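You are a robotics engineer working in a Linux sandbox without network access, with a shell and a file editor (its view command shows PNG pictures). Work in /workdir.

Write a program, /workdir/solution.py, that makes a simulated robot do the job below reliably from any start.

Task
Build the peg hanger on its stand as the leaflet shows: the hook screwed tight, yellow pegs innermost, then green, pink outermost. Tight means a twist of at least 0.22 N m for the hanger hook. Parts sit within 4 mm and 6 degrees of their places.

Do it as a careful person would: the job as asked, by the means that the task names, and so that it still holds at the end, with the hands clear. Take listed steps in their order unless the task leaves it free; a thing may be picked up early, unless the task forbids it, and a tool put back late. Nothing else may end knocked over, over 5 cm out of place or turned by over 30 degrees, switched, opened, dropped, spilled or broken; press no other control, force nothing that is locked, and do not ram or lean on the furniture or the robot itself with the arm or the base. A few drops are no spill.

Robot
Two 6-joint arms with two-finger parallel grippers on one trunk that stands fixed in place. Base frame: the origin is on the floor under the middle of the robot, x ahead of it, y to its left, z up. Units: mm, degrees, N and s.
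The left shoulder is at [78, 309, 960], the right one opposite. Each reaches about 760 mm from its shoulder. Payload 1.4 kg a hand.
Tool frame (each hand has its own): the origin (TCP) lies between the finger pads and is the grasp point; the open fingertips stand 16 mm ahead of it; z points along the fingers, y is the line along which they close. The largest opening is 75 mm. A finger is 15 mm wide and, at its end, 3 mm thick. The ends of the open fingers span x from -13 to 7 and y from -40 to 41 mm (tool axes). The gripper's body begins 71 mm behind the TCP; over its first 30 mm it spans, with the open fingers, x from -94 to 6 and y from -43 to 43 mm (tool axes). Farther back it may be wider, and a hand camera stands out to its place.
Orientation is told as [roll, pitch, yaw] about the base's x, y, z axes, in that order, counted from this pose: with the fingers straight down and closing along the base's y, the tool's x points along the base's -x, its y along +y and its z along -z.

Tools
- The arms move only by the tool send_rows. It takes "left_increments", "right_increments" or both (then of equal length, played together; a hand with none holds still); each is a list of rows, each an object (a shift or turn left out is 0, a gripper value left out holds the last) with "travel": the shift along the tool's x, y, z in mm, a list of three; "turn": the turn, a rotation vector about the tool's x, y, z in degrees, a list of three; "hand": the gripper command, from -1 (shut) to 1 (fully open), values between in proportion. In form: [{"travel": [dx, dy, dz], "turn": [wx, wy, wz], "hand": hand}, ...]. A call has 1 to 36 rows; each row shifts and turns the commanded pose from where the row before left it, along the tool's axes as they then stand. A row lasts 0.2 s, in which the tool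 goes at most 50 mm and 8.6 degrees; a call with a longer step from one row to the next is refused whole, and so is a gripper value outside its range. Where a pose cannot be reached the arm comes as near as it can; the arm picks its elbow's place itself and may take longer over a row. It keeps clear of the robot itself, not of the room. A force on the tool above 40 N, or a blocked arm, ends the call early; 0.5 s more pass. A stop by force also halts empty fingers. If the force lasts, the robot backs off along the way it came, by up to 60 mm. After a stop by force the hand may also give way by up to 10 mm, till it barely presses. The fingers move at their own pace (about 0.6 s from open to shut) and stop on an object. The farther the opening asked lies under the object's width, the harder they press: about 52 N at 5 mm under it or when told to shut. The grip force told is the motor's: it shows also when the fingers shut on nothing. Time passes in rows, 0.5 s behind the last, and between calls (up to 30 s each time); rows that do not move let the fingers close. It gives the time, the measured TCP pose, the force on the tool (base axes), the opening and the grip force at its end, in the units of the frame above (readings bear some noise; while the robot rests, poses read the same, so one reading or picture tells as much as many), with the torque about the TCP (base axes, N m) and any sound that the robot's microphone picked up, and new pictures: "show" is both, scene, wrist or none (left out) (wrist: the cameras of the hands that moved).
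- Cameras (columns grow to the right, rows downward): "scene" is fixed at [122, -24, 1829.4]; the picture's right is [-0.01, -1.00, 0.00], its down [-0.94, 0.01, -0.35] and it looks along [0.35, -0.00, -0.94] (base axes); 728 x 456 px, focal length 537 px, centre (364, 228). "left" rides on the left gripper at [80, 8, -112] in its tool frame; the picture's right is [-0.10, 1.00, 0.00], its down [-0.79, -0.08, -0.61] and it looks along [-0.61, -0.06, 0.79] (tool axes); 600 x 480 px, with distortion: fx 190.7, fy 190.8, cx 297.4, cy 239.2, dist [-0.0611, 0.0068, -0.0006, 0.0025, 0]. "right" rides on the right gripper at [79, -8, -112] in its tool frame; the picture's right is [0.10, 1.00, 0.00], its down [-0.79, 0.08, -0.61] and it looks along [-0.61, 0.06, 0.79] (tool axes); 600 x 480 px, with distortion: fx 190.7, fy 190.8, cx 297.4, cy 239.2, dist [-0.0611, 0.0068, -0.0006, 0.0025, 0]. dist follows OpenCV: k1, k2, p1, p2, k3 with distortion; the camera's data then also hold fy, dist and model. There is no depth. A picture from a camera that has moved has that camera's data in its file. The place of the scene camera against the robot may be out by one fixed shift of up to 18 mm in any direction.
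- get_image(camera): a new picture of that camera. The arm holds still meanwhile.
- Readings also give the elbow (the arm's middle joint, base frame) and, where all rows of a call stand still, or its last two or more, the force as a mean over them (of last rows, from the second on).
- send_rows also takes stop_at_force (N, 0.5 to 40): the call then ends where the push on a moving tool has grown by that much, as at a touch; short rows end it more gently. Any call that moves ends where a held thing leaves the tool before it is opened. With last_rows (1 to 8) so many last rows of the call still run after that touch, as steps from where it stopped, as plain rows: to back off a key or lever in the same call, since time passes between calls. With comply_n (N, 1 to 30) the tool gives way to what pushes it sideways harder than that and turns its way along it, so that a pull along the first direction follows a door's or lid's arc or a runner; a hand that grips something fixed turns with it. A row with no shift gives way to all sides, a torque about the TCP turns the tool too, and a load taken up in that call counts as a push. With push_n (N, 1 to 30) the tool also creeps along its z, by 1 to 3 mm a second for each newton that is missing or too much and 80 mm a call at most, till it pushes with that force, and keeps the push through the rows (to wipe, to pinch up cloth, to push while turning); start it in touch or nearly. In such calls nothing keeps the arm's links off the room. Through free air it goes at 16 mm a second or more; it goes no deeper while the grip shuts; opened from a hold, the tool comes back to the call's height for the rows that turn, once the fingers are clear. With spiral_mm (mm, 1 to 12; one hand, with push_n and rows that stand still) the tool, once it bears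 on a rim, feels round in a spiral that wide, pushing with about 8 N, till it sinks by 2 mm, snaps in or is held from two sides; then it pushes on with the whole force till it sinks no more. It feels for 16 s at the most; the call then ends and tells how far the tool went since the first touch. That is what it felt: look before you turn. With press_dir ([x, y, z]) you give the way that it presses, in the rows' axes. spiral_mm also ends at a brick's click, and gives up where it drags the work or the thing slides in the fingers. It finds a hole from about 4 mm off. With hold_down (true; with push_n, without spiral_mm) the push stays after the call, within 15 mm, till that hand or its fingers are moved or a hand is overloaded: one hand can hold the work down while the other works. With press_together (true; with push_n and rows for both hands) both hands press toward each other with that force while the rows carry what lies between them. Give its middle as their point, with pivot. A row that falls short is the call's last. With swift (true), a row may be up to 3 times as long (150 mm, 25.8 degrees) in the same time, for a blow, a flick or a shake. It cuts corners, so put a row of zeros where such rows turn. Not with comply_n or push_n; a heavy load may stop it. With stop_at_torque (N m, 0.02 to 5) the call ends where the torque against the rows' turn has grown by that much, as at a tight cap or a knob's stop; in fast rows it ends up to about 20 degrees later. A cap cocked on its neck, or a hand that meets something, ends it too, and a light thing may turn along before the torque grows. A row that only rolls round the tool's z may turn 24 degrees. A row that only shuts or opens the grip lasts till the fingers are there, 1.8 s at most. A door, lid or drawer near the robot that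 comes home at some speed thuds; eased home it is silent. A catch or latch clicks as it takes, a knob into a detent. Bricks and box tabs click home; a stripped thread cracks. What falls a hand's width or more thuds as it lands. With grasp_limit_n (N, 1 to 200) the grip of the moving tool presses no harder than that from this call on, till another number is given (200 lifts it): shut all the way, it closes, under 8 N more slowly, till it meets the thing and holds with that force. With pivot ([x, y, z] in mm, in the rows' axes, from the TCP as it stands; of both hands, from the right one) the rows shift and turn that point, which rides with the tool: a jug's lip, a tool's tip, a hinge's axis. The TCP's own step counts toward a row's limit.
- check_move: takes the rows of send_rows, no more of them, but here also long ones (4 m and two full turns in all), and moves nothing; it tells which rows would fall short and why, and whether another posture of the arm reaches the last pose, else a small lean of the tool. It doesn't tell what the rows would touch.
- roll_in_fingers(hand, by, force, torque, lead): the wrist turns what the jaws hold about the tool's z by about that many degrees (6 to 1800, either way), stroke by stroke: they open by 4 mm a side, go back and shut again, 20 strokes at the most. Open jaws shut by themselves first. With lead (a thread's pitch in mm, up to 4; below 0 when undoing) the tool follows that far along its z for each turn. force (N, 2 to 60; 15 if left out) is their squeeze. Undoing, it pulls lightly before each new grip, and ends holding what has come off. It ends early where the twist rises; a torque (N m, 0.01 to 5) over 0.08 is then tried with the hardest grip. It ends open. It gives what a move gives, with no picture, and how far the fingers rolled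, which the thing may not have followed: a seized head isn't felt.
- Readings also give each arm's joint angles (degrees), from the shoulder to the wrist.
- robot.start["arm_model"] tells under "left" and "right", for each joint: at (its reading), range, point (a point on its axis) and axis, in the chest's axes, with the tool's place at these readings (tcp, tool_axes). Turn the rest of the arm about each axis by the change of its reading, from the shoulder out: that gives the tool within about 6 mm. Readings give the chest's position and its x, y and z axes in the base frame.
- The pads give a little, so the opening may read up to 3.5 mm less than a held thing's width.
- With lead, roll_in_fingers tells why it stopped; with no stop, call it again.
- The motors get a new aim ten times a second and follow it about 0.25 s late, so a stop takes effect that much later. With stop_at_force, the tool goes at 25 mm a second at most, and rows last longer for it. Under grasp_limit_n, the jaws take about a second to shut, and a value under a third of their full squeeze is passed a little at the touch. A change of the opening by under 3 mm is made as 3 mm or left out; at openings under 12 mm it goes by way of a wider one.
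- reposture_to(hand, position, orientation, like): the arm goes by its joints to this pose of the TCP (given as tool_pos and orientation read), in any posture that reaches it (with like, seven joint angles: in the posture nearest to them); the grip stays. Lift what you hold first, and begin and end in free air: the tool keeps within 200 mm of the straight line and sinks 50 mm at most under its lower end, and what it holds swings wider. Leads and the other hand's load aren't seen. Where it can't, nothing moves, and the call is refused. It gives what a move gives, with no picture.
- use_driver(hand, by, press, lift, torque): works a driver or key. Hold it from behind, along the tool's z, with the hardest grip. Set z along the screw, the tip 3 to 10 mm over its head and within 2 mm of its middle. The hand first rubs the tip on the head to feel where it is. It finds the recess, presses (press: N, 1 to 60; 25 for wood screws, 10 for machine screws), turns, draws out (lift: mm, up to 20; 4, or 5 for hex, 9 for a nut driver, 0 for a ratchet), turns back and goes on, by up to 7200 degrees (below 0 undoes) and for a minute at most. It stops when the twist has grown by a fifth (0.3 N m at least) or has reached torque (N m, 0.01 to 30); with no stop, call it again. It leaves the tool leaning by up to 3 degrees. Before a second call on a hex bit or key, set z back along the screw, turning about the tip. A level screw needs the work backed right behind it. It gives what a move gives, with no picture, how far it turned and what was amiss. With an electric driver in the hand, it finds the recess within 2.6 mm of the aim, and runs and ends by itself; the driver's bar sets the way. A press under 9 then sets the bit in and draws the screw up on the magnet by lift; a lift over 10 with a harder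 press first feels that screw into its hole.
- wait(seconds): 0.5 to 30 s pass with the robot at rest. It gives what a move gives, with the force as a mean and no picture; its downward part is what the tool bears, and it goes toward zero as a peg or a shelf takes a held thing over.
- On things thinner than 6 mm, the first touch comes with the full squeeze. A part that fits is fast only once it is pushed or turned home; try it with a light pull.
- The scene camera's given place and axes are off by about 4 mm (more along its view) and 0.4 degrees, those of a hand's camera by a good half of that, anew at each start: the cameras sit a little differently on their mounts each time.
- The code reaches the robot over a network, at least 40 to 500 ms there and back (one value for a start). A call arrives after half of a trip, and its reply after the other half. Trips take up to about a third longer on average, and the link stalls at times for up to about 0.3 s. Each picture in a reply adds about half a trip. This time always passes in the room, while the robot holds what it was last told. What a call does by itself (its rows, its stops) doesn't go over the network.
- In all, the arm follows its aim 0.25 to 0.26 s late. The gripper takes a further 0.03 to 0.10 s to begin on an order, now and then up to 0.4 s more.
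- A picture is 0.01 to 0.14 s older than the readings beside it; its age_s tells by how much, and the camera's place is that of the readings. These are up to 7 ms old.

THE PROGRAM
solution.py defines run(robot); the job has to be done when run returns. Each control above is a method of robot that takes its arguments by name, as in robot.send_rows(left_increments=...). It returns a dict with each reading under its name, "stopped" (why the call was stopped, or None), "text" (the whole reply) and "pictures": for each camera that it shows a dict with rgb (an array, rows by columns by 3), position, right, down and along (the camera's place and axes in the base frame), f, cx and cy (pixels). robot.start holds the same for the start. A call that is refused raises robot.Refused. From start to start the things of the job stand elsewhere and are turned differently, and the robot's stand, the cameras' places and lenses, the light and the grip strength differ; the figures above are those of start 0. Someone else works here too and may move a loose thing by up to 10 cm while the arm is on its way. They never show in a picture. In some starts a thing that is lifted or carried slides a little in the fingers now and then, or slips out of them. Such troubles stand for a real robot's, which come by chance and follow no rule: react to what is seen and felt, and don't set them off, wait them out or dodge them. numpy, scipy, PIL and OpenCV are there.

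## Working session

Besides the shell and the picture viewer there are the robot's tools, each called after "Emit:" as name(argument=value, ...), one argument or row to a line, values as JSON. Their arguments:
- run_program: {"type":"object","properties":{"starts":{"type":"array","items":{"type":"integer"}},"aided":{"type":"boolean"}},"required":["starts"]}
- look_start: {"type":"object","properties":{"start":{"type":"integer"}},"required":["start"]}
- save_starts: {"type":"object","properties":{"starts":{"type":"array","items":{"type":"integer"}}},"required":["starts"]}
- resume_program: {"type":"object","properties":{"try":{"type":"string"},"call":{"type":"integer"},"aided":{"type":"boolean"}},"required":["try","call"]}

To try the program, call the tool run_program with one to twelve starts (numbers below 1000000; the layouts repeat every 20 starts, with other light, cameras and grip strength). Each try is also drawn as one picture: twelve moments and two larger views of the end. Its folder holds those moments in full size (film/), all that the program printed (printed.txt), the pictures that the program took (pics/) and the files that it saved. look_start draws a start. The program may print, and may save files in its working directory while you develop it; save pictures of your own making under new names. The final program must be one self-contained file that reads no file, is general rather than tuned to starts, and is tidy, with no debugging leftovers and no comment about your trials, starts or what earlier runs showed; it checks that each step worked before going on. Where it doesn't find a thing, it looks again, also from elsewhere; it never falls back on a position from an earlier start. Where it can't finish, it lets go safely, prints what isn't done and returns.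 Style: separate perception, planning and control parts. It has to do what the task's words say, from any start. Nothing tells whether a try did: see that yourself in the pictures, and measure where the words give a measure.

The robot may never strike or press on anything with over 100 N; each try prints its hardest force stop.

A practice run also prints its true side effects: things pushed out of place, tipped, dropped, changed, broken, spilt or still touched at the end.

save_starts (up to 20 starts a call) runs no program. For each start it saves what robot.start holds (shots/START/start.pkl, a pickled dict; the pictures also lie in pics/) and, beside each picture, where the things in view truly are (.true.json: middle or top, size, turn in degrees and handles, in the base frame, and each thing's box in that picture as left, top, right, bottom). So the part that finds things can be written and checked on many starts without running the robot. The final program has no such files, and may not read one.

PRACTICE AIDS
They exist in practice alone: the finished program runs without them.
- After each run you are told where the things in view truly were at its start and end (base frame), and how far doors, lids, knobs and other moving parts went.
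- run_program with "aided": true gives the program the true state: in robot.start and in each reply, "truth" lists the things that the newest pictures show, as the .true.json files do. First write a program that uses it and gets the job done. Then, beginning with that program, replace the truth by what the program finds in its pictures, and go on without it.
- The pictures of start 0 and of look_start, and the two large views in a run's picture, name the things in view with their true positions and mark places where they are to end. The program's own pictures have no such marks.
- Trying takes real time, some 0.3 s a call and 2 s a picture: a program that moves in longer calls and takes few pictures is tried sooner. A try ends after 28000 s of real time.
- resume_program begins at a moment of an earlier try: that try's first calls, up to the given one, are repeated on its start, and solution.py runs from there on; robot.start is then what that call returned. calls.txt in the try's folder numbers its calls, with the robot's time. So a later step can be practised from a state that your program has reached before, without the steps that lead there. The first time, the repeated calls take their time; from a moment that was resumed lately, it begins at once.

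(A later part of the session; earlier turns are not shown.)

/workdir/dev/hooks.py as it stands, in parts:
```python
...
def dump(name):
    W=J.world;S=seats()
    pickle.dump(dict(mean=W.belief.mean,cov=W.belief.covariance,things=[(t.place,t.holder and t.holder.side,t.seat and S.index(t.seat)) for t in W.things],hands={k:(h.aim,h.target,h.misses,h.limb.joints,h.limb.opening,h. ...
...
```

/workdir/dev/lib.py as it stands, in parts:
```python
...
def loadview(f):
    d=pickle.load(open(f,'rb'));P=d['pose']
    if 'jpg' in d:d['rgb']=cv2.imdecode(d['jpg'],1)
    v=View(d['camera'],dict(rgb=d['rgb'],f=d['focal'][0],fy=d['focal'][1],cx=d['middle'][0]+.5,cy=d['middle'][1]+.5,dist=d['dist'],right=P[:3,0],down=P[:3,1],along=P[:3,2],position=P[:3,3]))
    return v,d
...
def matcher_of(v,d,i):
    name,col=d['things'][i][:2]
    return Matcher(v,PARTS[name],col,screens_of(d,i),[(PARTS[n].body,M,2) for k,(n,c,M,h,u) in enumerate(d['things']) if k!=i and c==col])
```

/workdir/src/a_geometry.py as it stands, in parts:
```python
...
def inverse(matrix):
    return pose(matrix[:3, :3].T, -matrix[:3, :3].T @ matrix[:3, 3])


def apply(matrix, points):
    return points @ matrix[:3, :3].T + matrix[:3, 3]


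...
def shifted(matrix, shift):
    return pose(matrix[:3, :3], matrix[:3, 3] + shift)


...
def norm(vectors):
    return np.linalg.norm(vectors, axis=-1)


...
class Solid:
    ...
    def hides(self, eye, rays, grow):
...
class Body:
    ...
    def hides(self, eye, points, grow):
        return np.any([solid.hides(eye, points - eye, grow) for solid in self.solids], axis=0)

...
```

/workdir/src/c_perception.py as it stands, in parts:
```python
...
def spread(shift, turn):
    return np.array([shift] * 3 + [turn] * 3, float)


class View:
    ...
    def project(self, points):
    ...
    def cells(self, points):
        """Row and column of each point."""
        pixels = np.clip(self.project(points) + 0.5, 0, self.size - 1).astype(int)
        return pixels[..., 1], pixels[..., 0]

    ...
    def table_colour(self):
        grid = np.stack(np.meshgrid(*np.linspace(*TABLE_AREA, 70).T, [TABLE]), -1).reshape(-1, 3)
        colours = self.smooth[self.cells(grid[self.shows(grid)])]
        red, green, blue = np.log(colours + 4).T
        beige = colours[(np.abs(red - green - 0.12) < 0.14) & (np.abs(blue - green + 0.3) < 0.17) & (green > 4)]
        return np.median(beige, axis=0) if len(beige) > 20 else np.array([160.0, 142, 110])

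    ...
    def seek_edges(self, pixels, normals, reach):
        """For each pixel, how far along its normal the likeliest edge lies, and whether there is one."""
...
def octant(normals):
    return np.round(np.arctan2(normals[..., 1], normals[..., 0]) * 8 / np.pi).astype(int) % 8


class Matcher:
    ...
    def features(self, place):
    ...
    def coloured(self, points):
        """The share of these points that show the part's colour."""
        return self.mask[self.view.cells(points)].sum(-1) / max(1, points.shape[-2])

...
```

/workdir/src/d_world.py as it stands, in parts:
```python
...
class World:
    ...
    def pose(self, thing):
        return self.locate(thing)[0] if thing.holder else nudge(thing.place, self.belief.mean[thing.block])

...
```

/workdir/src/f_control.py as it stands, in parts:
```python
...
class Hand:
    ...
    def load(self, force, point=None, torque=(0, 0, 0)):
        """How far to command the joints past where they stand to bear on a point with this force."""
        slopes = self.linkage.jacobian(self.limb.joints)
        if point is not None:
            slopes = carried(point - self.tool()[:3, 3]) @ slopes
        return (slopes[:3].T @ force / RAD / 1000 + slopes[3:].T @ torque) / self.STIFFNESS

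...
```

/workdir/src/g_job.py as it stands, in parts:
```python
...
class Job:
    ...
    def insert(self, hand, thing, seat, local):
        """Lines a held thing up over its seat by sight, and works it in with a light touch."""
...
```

```bash
cd /workdir; grep -v -e '   see' -e 'miss' runs/021_start20/log.txt | cut -c1-240 | head -150
```

```text
[710] free [-0.22 -2.14 44.78] -123.20 2.40 hub [531.56  -0.77 825.66] -47.30 0.40
[720] grasp 7.50 9.53 [ 0.36  1.09 -0.54 -0.09 -0.6   0.37]
[722] width 6.70
[722] DUMP g8 call 7 real 131 cpu 2
[731] turned [-1.31  0.3  44.58] 149.00 0.30 hub [531.64  -0.71 825.62] -48.30 0.20 [0.05, -0.03, 0.06] [-2.0, 0.3, -0.5] [24.42 -6.1   5.16  3.37  6.24 -4.14]
[736] free [-0.15  0.55 44.95] 148.90 0.50 hub [531.7   -0.75 825.61] -48.20 0.30
[742] grasp 44 10.67 [-0.89 -0.41 -0.68  0.33 -0.27  0.1 ]
[745] width 43.80
[745] DUMP g9 call 15 real 150 cpu 4
[754] turned [-0.06 -0.39 44.19] 58.20 1.20 hub [531.42  -0.69 825.64] -48.40 0.20 [-0.07, -0.12, 0.09] [-4.6, 0.6, 0.1] [20.44 -4.22  4.18  2.68  5.38 -3.56]
[759] free [ 0.79 -0.02 44.57] 58.20 0.90 hub [531.27  -0.81 825.62] -48.20 0.30
[766] grasp 7.50 10.00 [-1.42 -0.59 -0.45  0.23 -0.16  0.08]
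[769] width 7.30
[769] DUMP g10 call 23 real 171 cpu 7
[777] turned [ 0.13 -1.16 43.98] -31.80 1.30 hub [531.37  -0.55 825.68] -48.20 0.40 [-0.04, -0.11, 0.09] [-1.3, 0.4, 0.6] [28.68 -6.88  6.35  3.97  7.31 -4.85]
[782] free [-1.17 -1.98 42.32] -31.70 0.70 hub [531.5   -0.58 825.66] -48.00 0.30
[793] grasp 44 10.29 [ 1.13 -0.43  1.4  -0.07 -0.53  0.08]
[795] width 43.90
[795] DUMP g11 call 32 real 190 cpu 9
[805] turned [-0.15 -0.21 43.1 ] -123.10 0.70 hub [531.63  -0.43 825.72] -48.30 0.40 [0.02, -0.19, 0.06] [-5.4, 1.8, -0.5] [32.51 -7.57  8.    4.47  8.5  -5.57]
[810] free [ 1.14 -0.91 43.7 ] -123.30 0.80 hub [531.66  -0.5  825.7 ] -48.20 0.30
[820] grasp 7.50 8.48 [-0.49  0.34 -0.79  0.09 -0.27  0.13]
[822] width 6.70
[822] DUMP g12 call 41 real 208 cpu 11
[830] turned [-1.1  -0.34 42.84] 150.60 0.60 hub [531.67  -0.33 825.68] -48.20 0.30 [0.01, -0.07, 0.05] [-3.3, 0.5, 0.3] [37.28 -9.41  8.49  5.3   9.43 -6.31]
[835] free [-0.35 -0.3  43.07] 150.60 0.80 hub [531.76  -0.36 825.66] -48.10 0.30
[841] grasp 44 12.53 [ 1.06  0.35  0.13 -0.05 -0.35  0.26]
[844] width 43.90
[844] DUMP g13 call 49 real 224 cpu 13
[854] turned [-1.12 -0.03 42.41] 58.90 0.60 hub [531.8   -0.24 825.62] -48.30 0.30 [0.0, -0.1, 0.07] [-3.0, 1.3, 0.5] [35.89 -8.74  8.4   5.08  9.3  -6.17]
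[858] free [-1.62 -0.93 42.47] 58.80 0.90 hub [531.89  -0.26 825.59] -48.20 0.30
[869] grasp 7.50 10.59 [-0.31 -0.28  1.    0.05 -0.26  0.15]
[871] width 7.10
[871] DUMP g14 call 58 real 245 cpu 16
[880] turned [-1.62  0.92 41.92] -31.70 1.70 hub [531.92  -0.18 825.63] -48.00 0.60 [-0.04, -0.09, 0.09] [-4.1, 0.4, 0.8] [31.68 -7.75  7.14  4.34  8.08 -5.27]
[884] free [-0.23 -0.21 42.34] -32.50 0.60 hub [531.91  -0.28 825.64] -47.80 0.30
[891] grasp 44 9.67 [ 0.35 -1.55 -0.59 -0.06 -0.43  0.08]
[893] width 43.80
[893] DUMP g15 call 66 real 263 cpu 18
[902] turned [-0.89 -0.67 41.48] -121.90 1.30 hub [531.95  -0.17 825.59] -48.20 0.60 [-0.02, -0.16, 0.11] [-4.6, 0.7, -0.1] [28.25 -6.61  6.12  3.81  7.4  -4.8 ]
[907] free [-0.51 -1.02 41.99] -122.00 1.40 hub [531.85  -0.29 825.6 ] -48.10 0.40
[913] grasp 7.50 9.90 [ 1.34  0.02 -0.35  0.19 -0.37  0.11]
[916] width 6.70
[916] DUMP g16 call 74 real 282 cpu 20
[925] turned [-0.41 -0.16 40.88] 149.00 0.60 hub [531.91  -0.11 825.63] -48.10 0.20 [-0.03, -0.1, 0.09] [-4.2, 1.6, -0.3] [ 42.84 -10.78   9.85   6.1   10.85  -7.24]
[930] free [-1.66 -0.95 39.  ] 148.90 0.50 hub [531.99  -0.17 825.62] -47.90 0.30
[943] grasp 44 11.09 [ 0.79  0.67  1.45  0.23 -0.38  0.17]
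[946] width 43.90
[946] DUMP g17 call 84 real 300 cpu 22
[955] turned [-0.13 -0.1  40.21] 58.50 0.10 hub [532.04  -0.11 825.59] -48.10 0.30 [-0.02, -0.1, 0.06] [-4.2, 0.9, -0.1] [39.15 -9.11  8.93  5.38 10.06 -6.71]
[960] free [ 0.69 -0.72 40.77] 58.30 0.60 hub [532.07  -0.15 825.57] -48.00 0.40
[973] grasp 7.50 10.34 [ 1.04  0.64  1.74 -0.09 -0.83  0.24]
[975] width 7.20
[975] DUMP g18 call 94 real 321 cpu 25
[984] turned [ 0.24 -0.87 40.21] -29.90 0.30 hub [532.11  -0.03 825.54] -48.10 0.60 [-0.09, -0.1, 0.08] [-3.9, 0.4, 0.1] [30.18 -7.23  6.31  3.94  7.58 -5.09]
[989] free [ 1.27 -0.6  40.87] -29.90 0.30 hub [532.11  -0.1  825.55] -47.80 0.30
[1002] grasp 44 12.27 [ 0.12 -1.25  0.62 -0.12 -0.59  0.29]
[1004] width 43.70
[1004] DUMP g19 call 104 real 345 cpu 27
[1014] turned [ 0.86 -0.89 38.96] -123.70 0.90 hub [532.04  -0.05 825.61] -47.80 1.10 [0.02, -0.14, 0.08] [-2.0, 0.1, 1.2] [ 42.02 -10.3   10.16   5.93  10.87  -7.1 ]
[1019] free [ 2.12 -1.02 39.58] -123.90 0.90 hub [532.06  -0.1  825.57] -47.40 0.40
[1029] grasp 7.50 8.72 [ 0.28  0.38 -1.1   0.09 -0.47  0.26]
[1031] width 6.70
[1031] DUMP g20 call 113 real 372 cpu 29
[1039] turned [ 0.44 -0.23 39.05] 148.50 0.70 hub [532.04   0.04 825.58] -48.10 0.10 [-0.05, -0.09, 0.07] [-6.3, 1.6, -0.6] [ 38.66 -10.     8.06   5.38   9.72  -6.39]
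[1044] free [ 1.42 -0.35 39.51] 148.50 0.80 hub [532.03  -0.03 825.57] -47.90 0.40
[1050] grasp 44 10.65 [-0.06 -0.18 -1.38  0.14 -0.46  0.19]
[1053] width 43.70
[1053] DUMP g21 call 121 real 398 cpu 31
[1061] turned [-0.86 -1.45 38.97] 58.40 0.60 hub [532.05   0.06 825.54] -48.10 0.10 [0.05, 0.0, 0.09] [-0.1, 0.1, 0.3] [ 43.86 -11.01   9.77   6.22  11.23  -7.43]
[1066] free [ 0.17 -1.93 39.7 ] 58.30 1.10 hub [532.02  -0.03 825.54] -47.90 0.40
[1072] grasp 7.50 10.36 [ 0.33  0.18 -1.94  0.22 -0.46  0.21]
[1075] width 7.10
[1075] DUMP g22 call 129 real 423 cpu 33
[1085] turned [ 0.67 -0.54 37.79] -32.00 0.30 hub [532.14   0.03 825.58] -48.20 1.20 [-0.02, -0.07, 0.12] [-6.2, 2.1, -0.5] [36.26 -9.52  6.81  4.98  9.14 -6.07]
[1089] free [ 0.99 -1.02 38.36] -32.20 0.00 hub [532.24  -0.03 825.57] -47.90 1.20
[1100] grasp 44 9.92 [-0.31 -0.76  0.81 -0.16 -0.52  0.17]
[1101] width 43.90
[1101] DUMP g23 call 138 real 445 cpu 35
[1106] TEXT left ['stopped in row 14 (left hand): the torque grew by the amount asked; the commanded pose is now the measured one']
[1106] STOP stopped in row 14 (left hand): the torque grew by the amount asked; the commanded pose is now the measured one time: 1105.6
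left_tool_pos: [532.2, 2.9, 916.5]
left_orientation: [-5.3, -49.6, -21.6]
left_ft_force: [-0.2, -0.1, 0.8]
left_torque: [0.02, -0.01, 0.04]
left_gripper_width: 43.9
left_grasp_force: 51.5
left_joint angles: [32.5, 32.7, 0.0, 88.9, 8.8, 93.1, 7.1]
left_elbow: [197.0, 212.9, 1182.0]
right_tool_pos: [204.5, -505.4, 1007.4]
right_orientation: [-0.1, 0.2, -54.9]
right_ft_force: [0.2, 0.0, 0.0]
right_torque: [0.02, 0.01, 0.0]
right_gripper_width: 33.0
right_grasp_force: 0.0
right_joint angles: [-54.8, 5.4, 0.0, 92.7, 82.1, 90.1, 0.0]
right_elbow: [86.3, -337.0, 1223.0]
left joints allow a turn about the tool's z of: [120.0, -110.0]
chest position: [0.0, 0.1, 960.1]
chest axes: [[1.0, 0.0, 0.0001], [0.0, 1.0, 0.0], [-0.0001, 0.0, 1.0]]
stopped in row 14 (left hand): the torque grew by the amount asked; the commanded pose is now the measured one
[1106] at -26.47 [ 0.23  0.42 37.1 ] -70.40 1.40 hub [532.53   0.27 825.78] -47.80 0.20
[1106] DUMP stop call 140 real 449 cpu 36
[1109] creep -27.19 -27.92 43.90 [-0.01, -0.09, 0.3] [-2.7, 1.3, 0.4] [ 5.29 -1.65  0.35  0.51  1.2  -0.32]
[1112] creep -28.40 -29.42 43.90 [-0.02, -0.08, 0.35] [-2.6, 0.4, 0.0] [ 2.88 -0.08 -0.39  0.08  0.46 -0.39]
[1114] creep -29.77 -30.92 43.90 [-0.04, -0.07, 0.36] [-3.1, -0.2, 0.7] [ 2.53  0.15 -0.45  0.03  0.36 -0.41]
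[1117] creep -30.84 -32.42 43.90 [0.03, -0.05, 0.42] [-1.4, -0.6, 1.3] [ 2.02  0.98 -0.63 -0.17  0.19 -0.54]
[1120] creep -32.11 -33.92 43.90 [-0.04, -0.1, 0.45] [-2.4, 0.4, 0.2] [ 2.12  1.07 -0.66 -0.18  0.2  -0.6 ]
[1120] [ 0.51  0.6  37.08] -74.60 1.90 hub [532.67   0.33 825.86] -48.80 0.90
[1120] DUMP c4 call 146 real 462 cpu 37
[1123] creep -33.55 -35.41 43.90 [-0.01, -0.07, 0.54] [-3.0, -0.6, 0.8] [ 0.31  1.98 -1.24 -0.47 -0.34 -0.55]
[1126] creep -34.61 -36.91 43.90 [-0.01, -0.11, 0.6] [-1.6, -0.7, 0.9] [ 2.6   1.1  -0.64 -0.14  0.31 -0.73]
[1128] creep -35.98 -38.41 43.90 [-0.05, -0.14, 0.65] [-4.2, -1.1, -0.3] [ 2.37  1.35 -0.78 -0.21  0.22 -0.76]
[1131] creep -37.12 -39.91 43.90 [0.0, -0.18, 0.75] [-4.2, -0.6, 0.3] [ 3.33  1.02 -0.52 -0.06  0.49 -0.88]
[1134] creep -38.34 -41.41 43.90 [0.0, -0.15, 0.78] [-1.6, -2.4, 0.0] [ 3.34  1.34 -0.63 -0.15  0.48 -0.96]
[1134] [ 0.14  0.51 37.06] -80.70 2.10 hub [532.78   0.31 825.95] -49.30 0.90
[1134] DUMP c9 call 152 real 475 cpu 37
[1137] creep -39.90 -42.90 43.90 [0.0, -0.1, 0.81] [-2.0, -1.7, 0.5] [ 5.42 -0.06  0.13  0.33  1.09 -1.03]
[1140] creep -41.16 -44.40 43.80 [0.01, -0.1, 0.84] [-3.6, -1.5, 0.2] [ 3.47  1.4  -0.39 -0.08  0.54 -1.03]
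[1142] creep -43.03 -45.90 43.80 [0.01, -0.05, 0.8] [-2.8, -1.1, 1.9] [ 1.22  2.08 -1.01 -0.37 -0.08 -0.8 ]
[1145] creep -44.20 -47.40 43.90 [0.02, -0.05, 0.83] [-1.3, -2.2, 1.2] [ 1.66  2.23 -0.87 -0.35  0.04 -0.92]
[1148] creep -45.67 -48.90 43.90 [0.02, -0.04, 0.79] [-4.6, -0.9, 0.0] [ 2.81  1.75 -0.36 -0.11  0.39 -1.02]
[1148] [ 0.79 -0.14 36.95] -87.70 2.30 hub [532.82   0.11 826.01] -49.50 0.70
[1148] DUMP c14 call 158 real 488 cpu 38
[1151] creep -47.63 -50.43 43.80 [-0.06, -0.07, 0.68] [-4.1, 0.0, 0.4] [ 2.18  1.66 -0.56 -0.15  0.22 -0.87]
[1154] creep -49.23 -51.93 43.80 [0.0, 0.07, 0.68] [1.6, -2.4, 1.2] [ 0.37  2.52 -1.42 -0.55 -0.33 -0.7 ]
[1157] creep -50.72 -53.43 43.80 [-0.1, -0.04, 0.65] [-6.5, 0.9, 0.5] [ 3.07  1.46 -0.51 -0.11  0.43 -0.94]
[1159] creep -52.51 -54.93 43.80 [0.0, -0.07, 0.66] [-3.5, -0.9, 0.4] [ 4.54  0.32  0.01  0.29  0.86 -1.  ]
[1162] creep -53.93 -56.43 43.80 [-0.03, -0.07, 0.64] [-4.9, -0.7, 0.1] [ 6.01 -0.07  0.36  0.47  1.25 -1.18]
[1162] [-0.44 -0.4  37.05] -96.70 2.30 hub [532.84  -0.   825.96] -49.60 0.10
[1162] DUMP c19 call 164 real 501 cpu 39
[1166] creep -55.46 -57.95 43.80 [-0.06, -0.04, 0.71] [-5.2, 0.1, 0.5] [ 5.68  0.14  0.3   0.42  1.16 -1.18]
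[1168] creep -57.28 -59.45 43.80 [-0.05, -0.01, 0.63] [-2.3, -0.2, 0.0] [ 6.7  -0.46  0.75  0.67  1.47 -1.25]
[1171] creep -59.84 -60.95 43.60 [-0.09, 0.06, 0.32] [-2.4, -1.1, -0.6] [ 2.58  0.8  -0.23  0.03  0.42 -0.61]
[1174] creep -62.40 -62.45 43.00 [-0.1, -0.01, 0.15] [-3.4, -0.9, 0.4] [ 3.41 -0.05  0.25  0.28  0.7  -0.49]
[1176] creep -63.76 -63.95 42.80 [-0.05, 0.01, 0.13] [-1.5, -0.6, -0.1] [ 2.06  0.93 -0.01 -0.02  0.37 -0.41]
[1176] [ 2.31 -1.07 36.88] -106.90 1.30 hub [532.7   -0.11 825.93] -49.20 0.90
[1176] DUMP c24 call 170 real 511 cpu 39
[1180] creep -65.85 -65.48 42.20 [-0.08, 0.01, 0.03] [-2.5, -0.1, -0.6] [ 2.77  0.51  0.46  0.16  0.62 -0.41]
[1182] creep -68.74 -66.98 39.50 [-0.06, 0.06, -0.24] [3.5, -2.0, -0.1] [-3.89  2.67 -0.96 -0.85 -1.    0.7 ]
[1185] creep -70.40 -68.48 38.70 [-0.11, -0.01, -0.24] [-4.4, 1.0, -0.4] [-2.16  2.29 -0.3  -0.59 -0.52  0.49]
[1188] creep -72.03 -69.98 37.80 [-0.02, 0.01, -0.31] [1.1, -2.0, -0.1] [-0.05  1.57  0.23 -0.23  0.02  0.23]
[1191] creep -74.69 -71.48 35.80 [0.16, 0.09, -0.64] [2.2, -0.9, 0.3] [-0.71  1.35  0.1  -0.35 -0.12  0.62]
[1191] [ 8.42 -4.23 37.93] -118.90 1.00 hub [532.72  -0.13 825.91] -48.20 0.90
[1191] DUMP c29 call 176 real 522 cpu 40
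```

```bash
cd /workdir; cat dev/vw.py dev/fq.py; grep '   see' runs/021_start20/log.txt | cut -c1-200 | head -12; ls runs/019_start20 | head -40; grep '   see' runs/019_start20/log.txt | cut -c1-200
```

```text
"""usage: vw.py cols scale crop dir n n n...  (n: overlay, nr: raw), crop in 1x upright pixels"""
import sys;sys.path.insert(0,'/workdir/dev')
from lib import *
cols,sc=int(sys.argv[1]),float(sys.argv[2]);c=[int(x) for x in sys.argv[3].split(',')];ims=[];D=sys.argv[4]
for n in sys.argv[5:]:
    if '.' in n:im=cv2.imread(f'{D}/{n}')[...,::-1];im=cv2.resize(im,None,fx=sc,fy=sc,interpolation=cv2.INTER_CUBIC)
    else:
        v,d=loadview(f"{D}/v{int(n.rstrip('r')):03d}.pkl");im=cv2.resize(d['rgb'],None,fx=sc,fy=sc,interpolation=cv2.INTER_CUBIC)
        for i,(name,col,M,h,u) in enumerate(d['things']):
            if u and n[-1]!='r':
                for p in v.project(apply(M,Matcher(v,PARTS[name],col,screens_of(d,i)).features(M).points)):cv2.circle(im,tuple(np.round(((p+.5)*sc-.5)*16).astype(int)),10,(255,0,0),-1,cv2.LINE_AA,4)
        if v.camera!='scene':im=im[::-1,::-1]
    im=np.ascontiguousarray(im[int(c[1]*sc):int(c[3]*sc),int(c[0]*sc):int(c[2]*sc)]);cv2.putText(im,n,(3,14),0,.5,(255,0,0),1);ims.append(im)
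tile(ims,cols,'/workdir/v/a.png')
"""usage: fq.py scale crop run:n[:index]...  shows which edge points agree (green) after a wide fit"""
import sys;sys.path.insert(0,'/workdir/dev')
from lib import *
sc=float(sys.argv[1]);c=[int(x) for x in sys.argv[2].split(',')];ims=[]
for a in sys.argv[3:]:
    D,n,*k=a.split(':');v,d=loadview(f'runs/{D}/v{int(n):03d}.pkl')
    idx=[i for i,t in enumerate(d['things']) if (t[3] if not k else t[4] and t[0]==k[0])]
    i=min(idx,key=lambda i:norm(d['things'][i][2][:3,3]-d['tools'][d['camera']][0][:3,3]));name,col,M,h,u=d['things'][i]
    m=matcher_of(v,d,i)
    f=max([m.fit(M,np.diag(s**2)) for s in (spread(.7,.7),spread(2,4),spread(3.5,8))],key=lambda f:f.quality if f else 0);P=f.pose
    F=m.features(P);pts,nor,w,core=F.points,F.normals,F.weights,F.core;px=v.project(apply(P,pts));off,found=v.seek_edges(px,nor,1.5)
    direction = np.round(np.arctan2(nor[:, 1], nor[:, 0]) * 8 / np.pi).astype(int) % 8
    on=v.edge_distance[(direction,*v.cells(apply(P,pts)))]<1.5
    im=cv2.resize(np.clip(255*(d['rgb']/255)**.7,0,255).astype(np.uint8),None,fx=sc,fy=sc,interpolation=cv2.INTER_CUBIC)
    for p,o,fo,of,ww in zip(px,on,found,off,w):
        cv2.circle(im,tuple(np.round(((p+.5)*sc-.5)*16).astype(int)),int(10+20*ww),(0,255,0) if o and fo and abs(of)<.9 else (255,255,0) if fo and abs(of)<.9 else (255,0,0),-1,cv2.LINE_AA,4)
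    print(a,round(f.quality,2),'mask',m.mask[v.cells(apply(P,core))].mean().round(2),between(M,P))
    ims.append(np.ascontiguousarray(im[::-1,::-1][int(c[1]*sc):int(c[3]*sc),int(c[0]*sc):int(c[2]*sc)]))
tile(ims,len(ims) if len(ims)<5 else (len(ims)+1)//2,'v/a.png')
   see #1 | stand 0.70/0.3 0.9 X6 | arm 0.76/0.8 1.3 X3 | arm 0.85/0.7 1.8 X4 | arm 0.88/0.6 0.3 X1 | arm 0.85/0.8 0.3 X4 | hub 0.47/0.4 0.4 X2 | hook 0.47/1.0 1.8 X2
   see #2 | stand 0.67/0.4 1.6 X2 | arm 0.85/0.8 0.9 X1 | arm 0.79/0.7 0.7 X2 | arm 0.93/0.7 0.4 X2 | arm 0.82/0.6 0.4 X7 | hub 0.57/0.4 0.6 X1 | hook 0.61/1.0 2.5 X2
   see #3 | stand 0.70/0.4 1.6 X3 | arm 0.80/0.7 1.9 X3 | arm 0.84/0.7 0.6 X1 | arm 0.87/0.6 0.3 X1 | arm 0.85/0.8 0.1 X4 | hub 0.46/0.4 0.4 X1 | hook 0.43/0.7 1.2 X1
   see #4 | stand 0.71/0.4 2.0 X5 | arm 0.77/0.7 0.9 X1 | arm 0.80/0.7 0.4 X3 | arm 0.85/0.6 0.6 X1 | arm 0.83/0.8 0.1 X4 | hub 0.41/0.4 0.5 X2 | hook 0.41/1.0 0.9 X0
   see #5 | stand 0.69/0.3 0.8 X2 | arm 0.82/0.8 1.4 X1 | arm 0.77/0.7 0.8 X4 | arm 0.94/0.7 0.5 X3 | arm 0.81/0.6 0.3 X4 | hub 0.66/0.4 0.6 X1 | hook 0.49/1.0 0.4 X1
   see #6 | stand 0.70/0.4 2.9 X10 | arm 0.77/0.7 1.7 X2 | arm 0.80/0.7 1.3 X5 | arm 0.84/0.6 0.4 X3 | arm 0.85/0.8 0.3 X4 | hub 0.44/0.4 0.5 X3 | hook 0.33/1.0 0.8 X0
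   see #7 | stand 0.69/0.3 2.7 X9 | arm 0.78/0.7 1.2 X1 | arm 0.85/0.7 1.1 X3 | arm 0.84/0.6 0.5 X1 | arm 0.85/0.8 0.2 X5 | hub 0.45/0.4 0.5 X2 | hook 0.36/1.0 0.7 X0
   see #8 | stand 0.66/0.3 1.0 X5 | arm 0.86/0.8 1.2 X1 | arm 0.80/0.7 0.8 X3 | arm 0.92/0.7 0.4 X2 | arm 0.82/0.5 0.4 X8 | hub 0.59/0.4 0.6 X1 | hook 0.52/1.0 1.0 X0
   see #9 | stand 0.70/0.4 1.8 X5 | arm 0.77/0.7 0.9 X2 | arm 0.79/0.7 0.4 X1 | arm 0.85/0.6 0.3 X0 | arm 0.82/0.8 0.1 X2 | hub 0.34/0.4 0.5 X2 | hook 0.47/0.8 1.1 X1
   see #10 | stand 0.72/0.4 1.5 X4 | arm 0.73/0.8 1.3 X3 | arm 0.77/0.7 0.4 X1 | arm 0.85/0.6 0.3 X0 | arm 0.84/0.8 0.1 X3 | hub 0.35/0.4 0.5 X2 | hook 0.44/1.0 2.9 X1
   see #11 | stand 0.59/0.4 1.3 X6 | arm 0.84/0.8 1.5 X1 | arm 0.77/0.7 1.0 X4 | arm 0.94/0.7 0.4 X2 | arm 0.80/0.6 0.3 X9 | hub 0.66/0.4 0.6 X1 | hook 0.57/1.0 3.3 X1
   see #12 | stand 0.74/0.4 1.4 X6 | arm 0.78/0.7 0.7 X1 | arm 0.86/0.7 0.9 X3 | arm 0.84/0.6 0.4 X1 | arm 0.83/0.8 0.1 X3 | hub 0.46/0.4 4.4 X30 | hook 0.41/1.0 0.7 X1
calls.txt
film
film.png
log.txt
onstud.pkl
pics
printed.txt
solution.py
turned.pkl
v001.pkl
v002.pkl
v003.pkl
v004.pkl
v005.pkl
v006.pkl
v007.pkl
v008.pkl
v009.pkl
v010.pkl
v011.pkl
v012.pkl
   see #1 | stand 0.80/0.4 5.4 X14 | arm 0.87/0.9 3.1 X11 | hook 0.69/1.0 0.5 X3
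   see #2 | stand 0.92/0.2 1.4 X1 | arm 0.81/0.8 3.6 X21 | hook 0.63/1.0 0.5 X2
   see #3 | stand 0.81/0.4 1.7 X4 | hook 0.70/1.0 1.5 X2
   see #4 | stand 0.55/0.2 1.7 X2 | hub 0.41/0.5 0.8 X1 | hook 0.64/1.0 1.0 X2
   see #5 | stand 0.59/0.4 1.8 X2 | hub 0.42/0.4 1.2 X3 | hook 0.70/1.0 0.8 X1
   see #6 | stand 0.54/0.3 1.2 X1 | hub 0.37/0.5 1.2 X2 | hook 0.65/1.0 0.4 X2
   see #7 | stand 0.51/0.4 1.1 X4 | hub 0.45/0.4 1.2 X2 | hook 0.69/1.0 1.2 X4
   see #8 | stand 0.59/0.4 1.0 X3 | hub 0.41/0.4 1.5 X5 | hook 0.70/1.0 1.0 X3
   see #9 | stand 0.59/0.4 0.9 X4 | hub 0.46/0.4 1.8 X5 | hook 0.68/1.0 0.7 X2
   see #10 | stand 0.70/0.4 1.6 X7 | hub 0.58/0.4 0.9 X25 | hook 0.70/0.9 0.3 X1
   see #11 | stand 0.84/0.3 1.6 X2 | hub 0.73/0.4 1.0 X10 | hook 0.69/1.0 0.8 X2
   see #12 | stand 0.65/0.4 2.0 X7 | hub 0.47/0.4 0.7 X13 | hook 0.75/1.0 0.8 X11
```

```bash
cd /workdir; python dev/fq.py 4 200,130,400,330 021_start20:1:hook 021_start20:4:hook 021_start20:5:hook 021_start20:46:hook 021_start20:47:hook 019_start20:2:hook
```

```text
021_start20:1:hook 0.49 mask 0.29 [ 1.27  0.39  0.72  0.6  -2.03 -0.5 ]
021_start20:4:hook 0.49 mask 0.29 [-0.39 -0.62  0.34 -0.31 -0.5  -1.29]
021_start20:5:hook 0.5 mask 0.27 [ 0.22 -0.16 -0.11 -0.35 -0.64 -0.03]
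021_start20:46:hook 0.58 mask 0.43 [ 0.33  0.22 -0.37  0.19  0.24  0.32]
021_start20:47:hook 0.52 mask 0.3 [ 1.62  1.6  -0.74  0.13 -0.59  0.08]
019_start20:2:hook 0.63 mask 0.9 [ 0.13 -0.27  0.09 -0.54 -0.64 -0.1 ]
```

View /workdir/v/a.png

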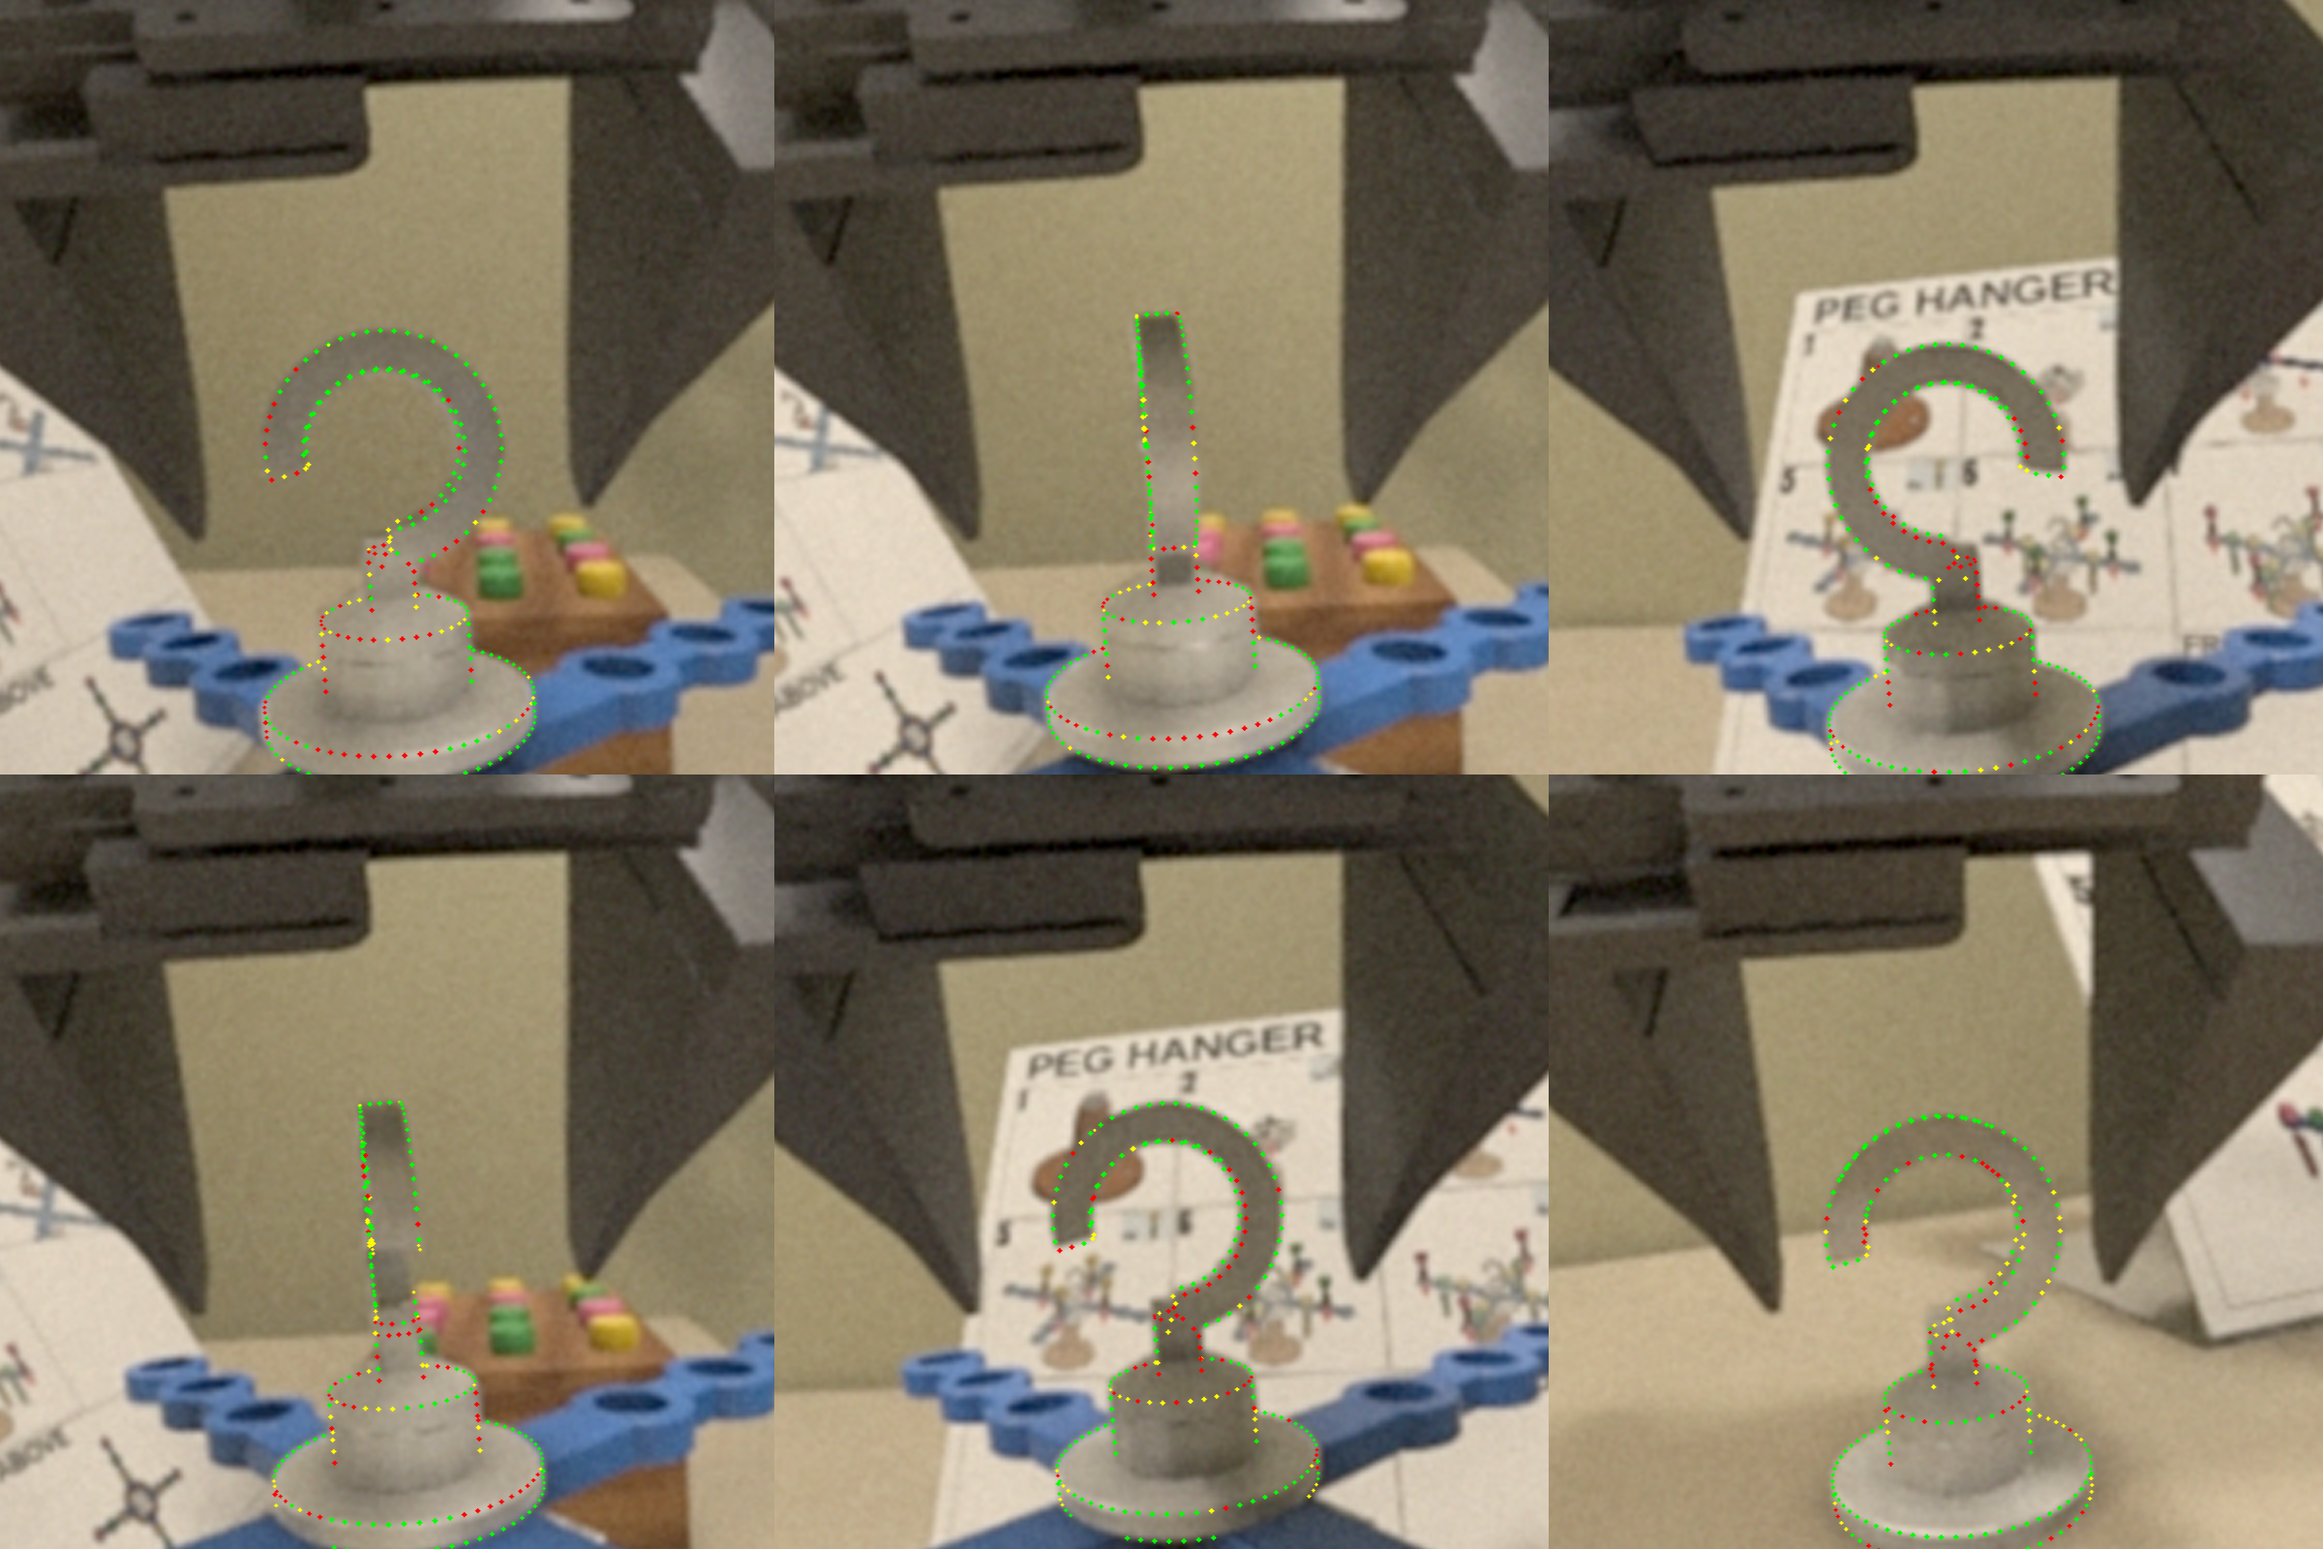

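```bash
cd /workdir; cat > dev/q1.py <<'EOF'
import sys;sys.path.insert(0,'/workdir/dev')
from lib import *
out={}
for f in sorted(glob.glob('runs/01[5-9]_*/v*.pkl')+glob.glob('runs/021_*/v*.pkl'))[::4]:
    v,d=loadview(f)
    if v.camera=='scene':continue
    t=v.table_colour();L=np.log((v.smooth+4)/(t+4))
    for i,(name,col,M,h,u) in enumerate(d['things']):
        if u and name in('hub','hook'):
            m=matcher_of(v,d,i);F=m.features(M)
            if F.seen<.3 or len(F.core)<10:continue
            c=L[v.cells(apply(M,F.core))];out.setdefault((name,f.split('/')[1]),[]).append(np.c_[c[:,0]-c[:,1],c[:,2]-c[:,1],c[:,1]])
for k,x in out.items():
    x=np.vstack(x);print(k,len(x),*np.percentile(x,[10,25,50,75,90],axis=0).T)
EOF
python dev/q1.py
```

```text
('hub', '016_start20') 296 [-0.07 -0.06 -0.05 -0.04 -0.02] [0.03 0.07 0.09 0.13 0.15] [-0.51 -0.26 -0.12  0.    0.09]
('hook', '016_start20') 117 [-0.08 -0.07 -0.06 -0.05 -0.04] [0.1  0.12 0.14 0.15 0.16] [-0.22 -0.13  0.01  0.17  0.26]
('hub', '016_start25') 267 [-0.07 -0.06 -0.06 -0.04 -0.03] [0.07 0.1  0.13 0.14 0.16] [-0.43 -0.25 -0.03  0.04  0.12]
('hook', '016_start25') 173 [-0.07 -0.06 -0.05 -0.04 -0.03] [0.04 0.08 0.12 0.14 0.16] [-0.2  -0.11 -0.    0.1   0.21]
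('hub', '016_start26') 465 [-0.06 -0.06 -0.05 -0.03 -0.02] [0.05 0.07 0.1  0.12 0.14] [-0.38 -0.24 -0.09  0.02  0.11]
('hook', '016_start26') 100 [-0.07 -0.06 -0.05 -0.04 -0.02] [0.05 0.1  0.13 0.15 0.17] [-0.23 -0.11 -0.01  0.11  0.17]
('hub', '017_start20') 339 [-0.07 -0.06 -0.05 -0.04 -0.01] [0.01 0.06 0.08 0.11 0.15] [-0.76 -0.46 -0.21 -0.04  0.03]
('hook', '017_start20') 60 [-0.07 -0.06 -0.06 -0.04 -0.03] [0.08 0.1  0.13 0.14 0.14] [-0.29 -0.21 -0.04  0.07  0.18]
('hub', '017_start25') 649 [-0.07 -0.07 -0.06 -0.04 -0.01] [0.04 0.1  0.12 0.14 0.16] [-0.6  -0.34 -0.06  0.06  0.18]
('hook', '017_start25') 217 [-0.07 -0.07 -0.06 -0.05 -0.04] [0.09 0.12 0.13 0.15 0.16] [-0.3  -0.13  0.01  0.18  0.24]
('hub', '017_start26') 328 [-0.07 -0.06 -0.04 -0.03 -0.01] [0.03 0.06 0.08 0.12 0.15] [-0.53 -0.29 -0.13 -0.02  0.09]
('hook', '017_start26') 120 [-0.07 -0.06 -0.06 -0.05 -0.04] [0.1  0.12 0.14 0.16 0.17] [-0.24 -0.15 -0.02  0.11  0.19]
('hook', '019_start20') 180 [-0.06 -0.05 -0.05 -0.04 -0.03] [0.02 0.07 0.1  0.11 0.12] [-0.69 -0.55 -0.34 -0.22 -0.13]
('hub', '019_start20') 45 [-0.1  -0.08 -0.05 -0.03 -0.02] [0.01 0.07 0.14 0.18 0.2 ] [-1.63 -1.22 -0.72 -0.39 -0.25]
('hub', '021_start20') 217 [-0.07 -0.05 -0.03 -0.02 -0.  ] [-0.01  0.    0.04  0.11  0.16] [-0.94 -0.67 -0.52 -0.14 -0.09]
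('hook', '021_start20') 774 [-0.06 -0.05 -0.04 -0.03 -0.02] [-0.    0.03  0.05  0.07  0.11] [-0.79 -0.52 -0.19 -0.08 -0.01]
```

```bash
cd /workdir; cat > dev/q2.py <<'EOF'
import sys;sys.path.insert(0,'/workdir/dev')
from lib import *
import multiprocessing as mp
def parts(m,P):
    v=m.view;F=m.features(P);eye=apply(inverse(P),m.eye);pts,nor,w=F.points,F.normals,F.weights
    off,found=v.seek_edges(v.project(apply(P,pts)),nor,1.5);ok=(v.edge_distance[(octant(nor),*v.cells(apply(P,pts)))]<1.5)&found&(abs(off)<.9)
    R=(inverse(P)@v.pose)[:3,:3];aside=(nor@R[:,:2].T)*(norm(pts-eye)*1.5/v.focal[0])[:,None]
    rim=~(m.body.hides(eye,eye+8*(pts+aside-eye),0)&m.body.hides(eye,eye+8*(pts-aside-eye),0))
    return [np.average(ok,weights=w),np.average(ok,weights=w*np.where(rim,1,.3)),m.coloured(apply(P,F.core)) if len(F.core)>3 else 1,m.coloured(apply(P,F.halo)) if len(F.halo)>8 else 0,F.seen,rim.mean()]
def one(f):
    v,d=loadview(f);out=[]
    if v.camera=='scene':return out
    for i,(name,col,M,h,u) in enumerate(d['things']):
        if u and (name in('hub','hook') or name=='arm' and RANDOM.random()<.3) and norm(M[:3,3]-v.pose[:3,3])<330:
            m=matcher_of(v,d,i);a=m.fit(M,np.diag(spread(1,1)**2))
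            if not a or a.seen<.3:continue
            out.append((name,1,f,parts(m,a.pose)))
            G=shifted(M,rot(RANDOM.uniform(0,360)*Z)@X*RANDOM.uniform(45,80))
            fs=[x for x in(m.fit(G,np.diag(s**2)) for s in(spread(2,2),spread(3.5,4),spread(7,8))) if x]
            if fs:
                b=max(fs,key=lambda x:x.quality)
                if norm(b.pose[:3,3]-M[:3,3])>15 and b.seen>.3:out.append((name,0,f,parts(m,b.pose)))
    return out
fs=sorted(glob.glob('runs/01[6-9]_*/v*.pkl')+glob.glob('runs/021_*/v*.pkl'))
with mp.Pool(2) as p:r=sum(p.map(one,fs),[])
pickle.dump(r,open('dev/q2.pkl','wb'))
EOF
time OMP_NUM_THREADS=1 python dev/q2.py; cat > dev/q3.py <<'EOF'
import pickle,numpy as np
np.set_printoptions(suppress=True,linewidth=200,precision=2)
r=pickle.load(open('/workdir/dev/q2.pkl','rb'))
for name in('hub','hook','arm'):
    for lab,fn in(('old',lambda a:a[:,0]*np.minimum(1,.5+a[:,2])*np.minimum(1,1.2-a[:,3])),('rim',lambda a:a[:,1]*np.minimum(1,.5+a[:,2])*np.minimum(1,1.2-a[:,3])),('rim .75',lambda a:a[:,1]*np.minimum(1,.75+a[:,2])*np.minimum(1,1.2-a[:,3])),('rim nohalo',lambda a:a[:,1]*np.minimum(1,.75+a[:,2])),('rim halo1.5',lambda a:a[:,1]*np.minimum(1,.75+a[:,2])*np.minimum(1,1.1-.4*a[:,3]))):
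        P=fn(np.array([x[3] for x in r if x[0]==name and x[1]]));N=fn(np.array([x[3] for x in r if x[0]==name and not x[1]]))
        print(name,lab,len(P),len(N),np.percentile(P,[2,5,10,25,50]),np.percentile(N,[50,90,95,99,100]))
EOF
python dev/q3.py
```

```text
hub old 212 192 [0.39 0.42 0.43 0.59 0.76] [0.18 0.38 0.46 0.56 0.81]
hub rim 212 192 [0.42 0.45 0.49 0.6  0.79] [0.19 0.39 0.47 0.54 0.84]
hub rim .75 212 192 [0.59 0.64 0.67 0.73 0.8 ] [0.21 0.41 0.49 0.54 0.84]
hub rim nohalo 212 192 [0.59 0.64 0.67 0.73 0.8 ] [0.22 0.41 0.49 0.54 0.84]
hub rim halo1.5 212 192 [0.59 0.64 0.67 0.73 0.8 ] [0.21 0.41 0.49 0.54 0.84]
hook old 83 79 [0.37 0.39 0.46 0.52 0.58] [0.18 0.29 0.34 0.46 0.59]
hook rim 83 79 [0.42 0.45 0.51 0.57 0.63] [0.17 0.28 0.37 0.47 0.56]
hook rim .75 83 79 [0.55 0.6  0.63 0.66 0.7 ] [0.18 0.29 0.37 0.47 0.56]
hook rim nohalo 83 79 [0.55 0.6  0.63 0.66 0.7 ] [0.18 0.29 0.37 0.47 0.56]
hook rim halo1.5 83 79 [0.55 0.6  0.63 0.66 0.7 ] [0.18 0.29 0.37 0.47 0.56]
arm old 164 154 [0.69 0.71 0.74 0.78 0.82] [0.27 0.6  0.72 0.87 0.94]
arm rim 164 154 [0.7  0.74 0.77 0.81 0.84] [0.27 0.63 0.76 0.89 0.93]
arm rim .75 164 154 [0.71 0.75 0.77 0.81 0.84] [0.31 0.63 0.76 0.89 0.93]
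arm rim nohalo 164 154 [0.71 0.75 0.77 0.81 0.84] [0.31 0.63 0.76 0.89 0.93]
arm rim halo1.5 164 154 [0.71 0.75 0.77 0.81 0.84] [0.31 0.63 0.76 0.89 0.93]
real	0m47.890s
user	1m22.716s
sys	0m2.185s
```

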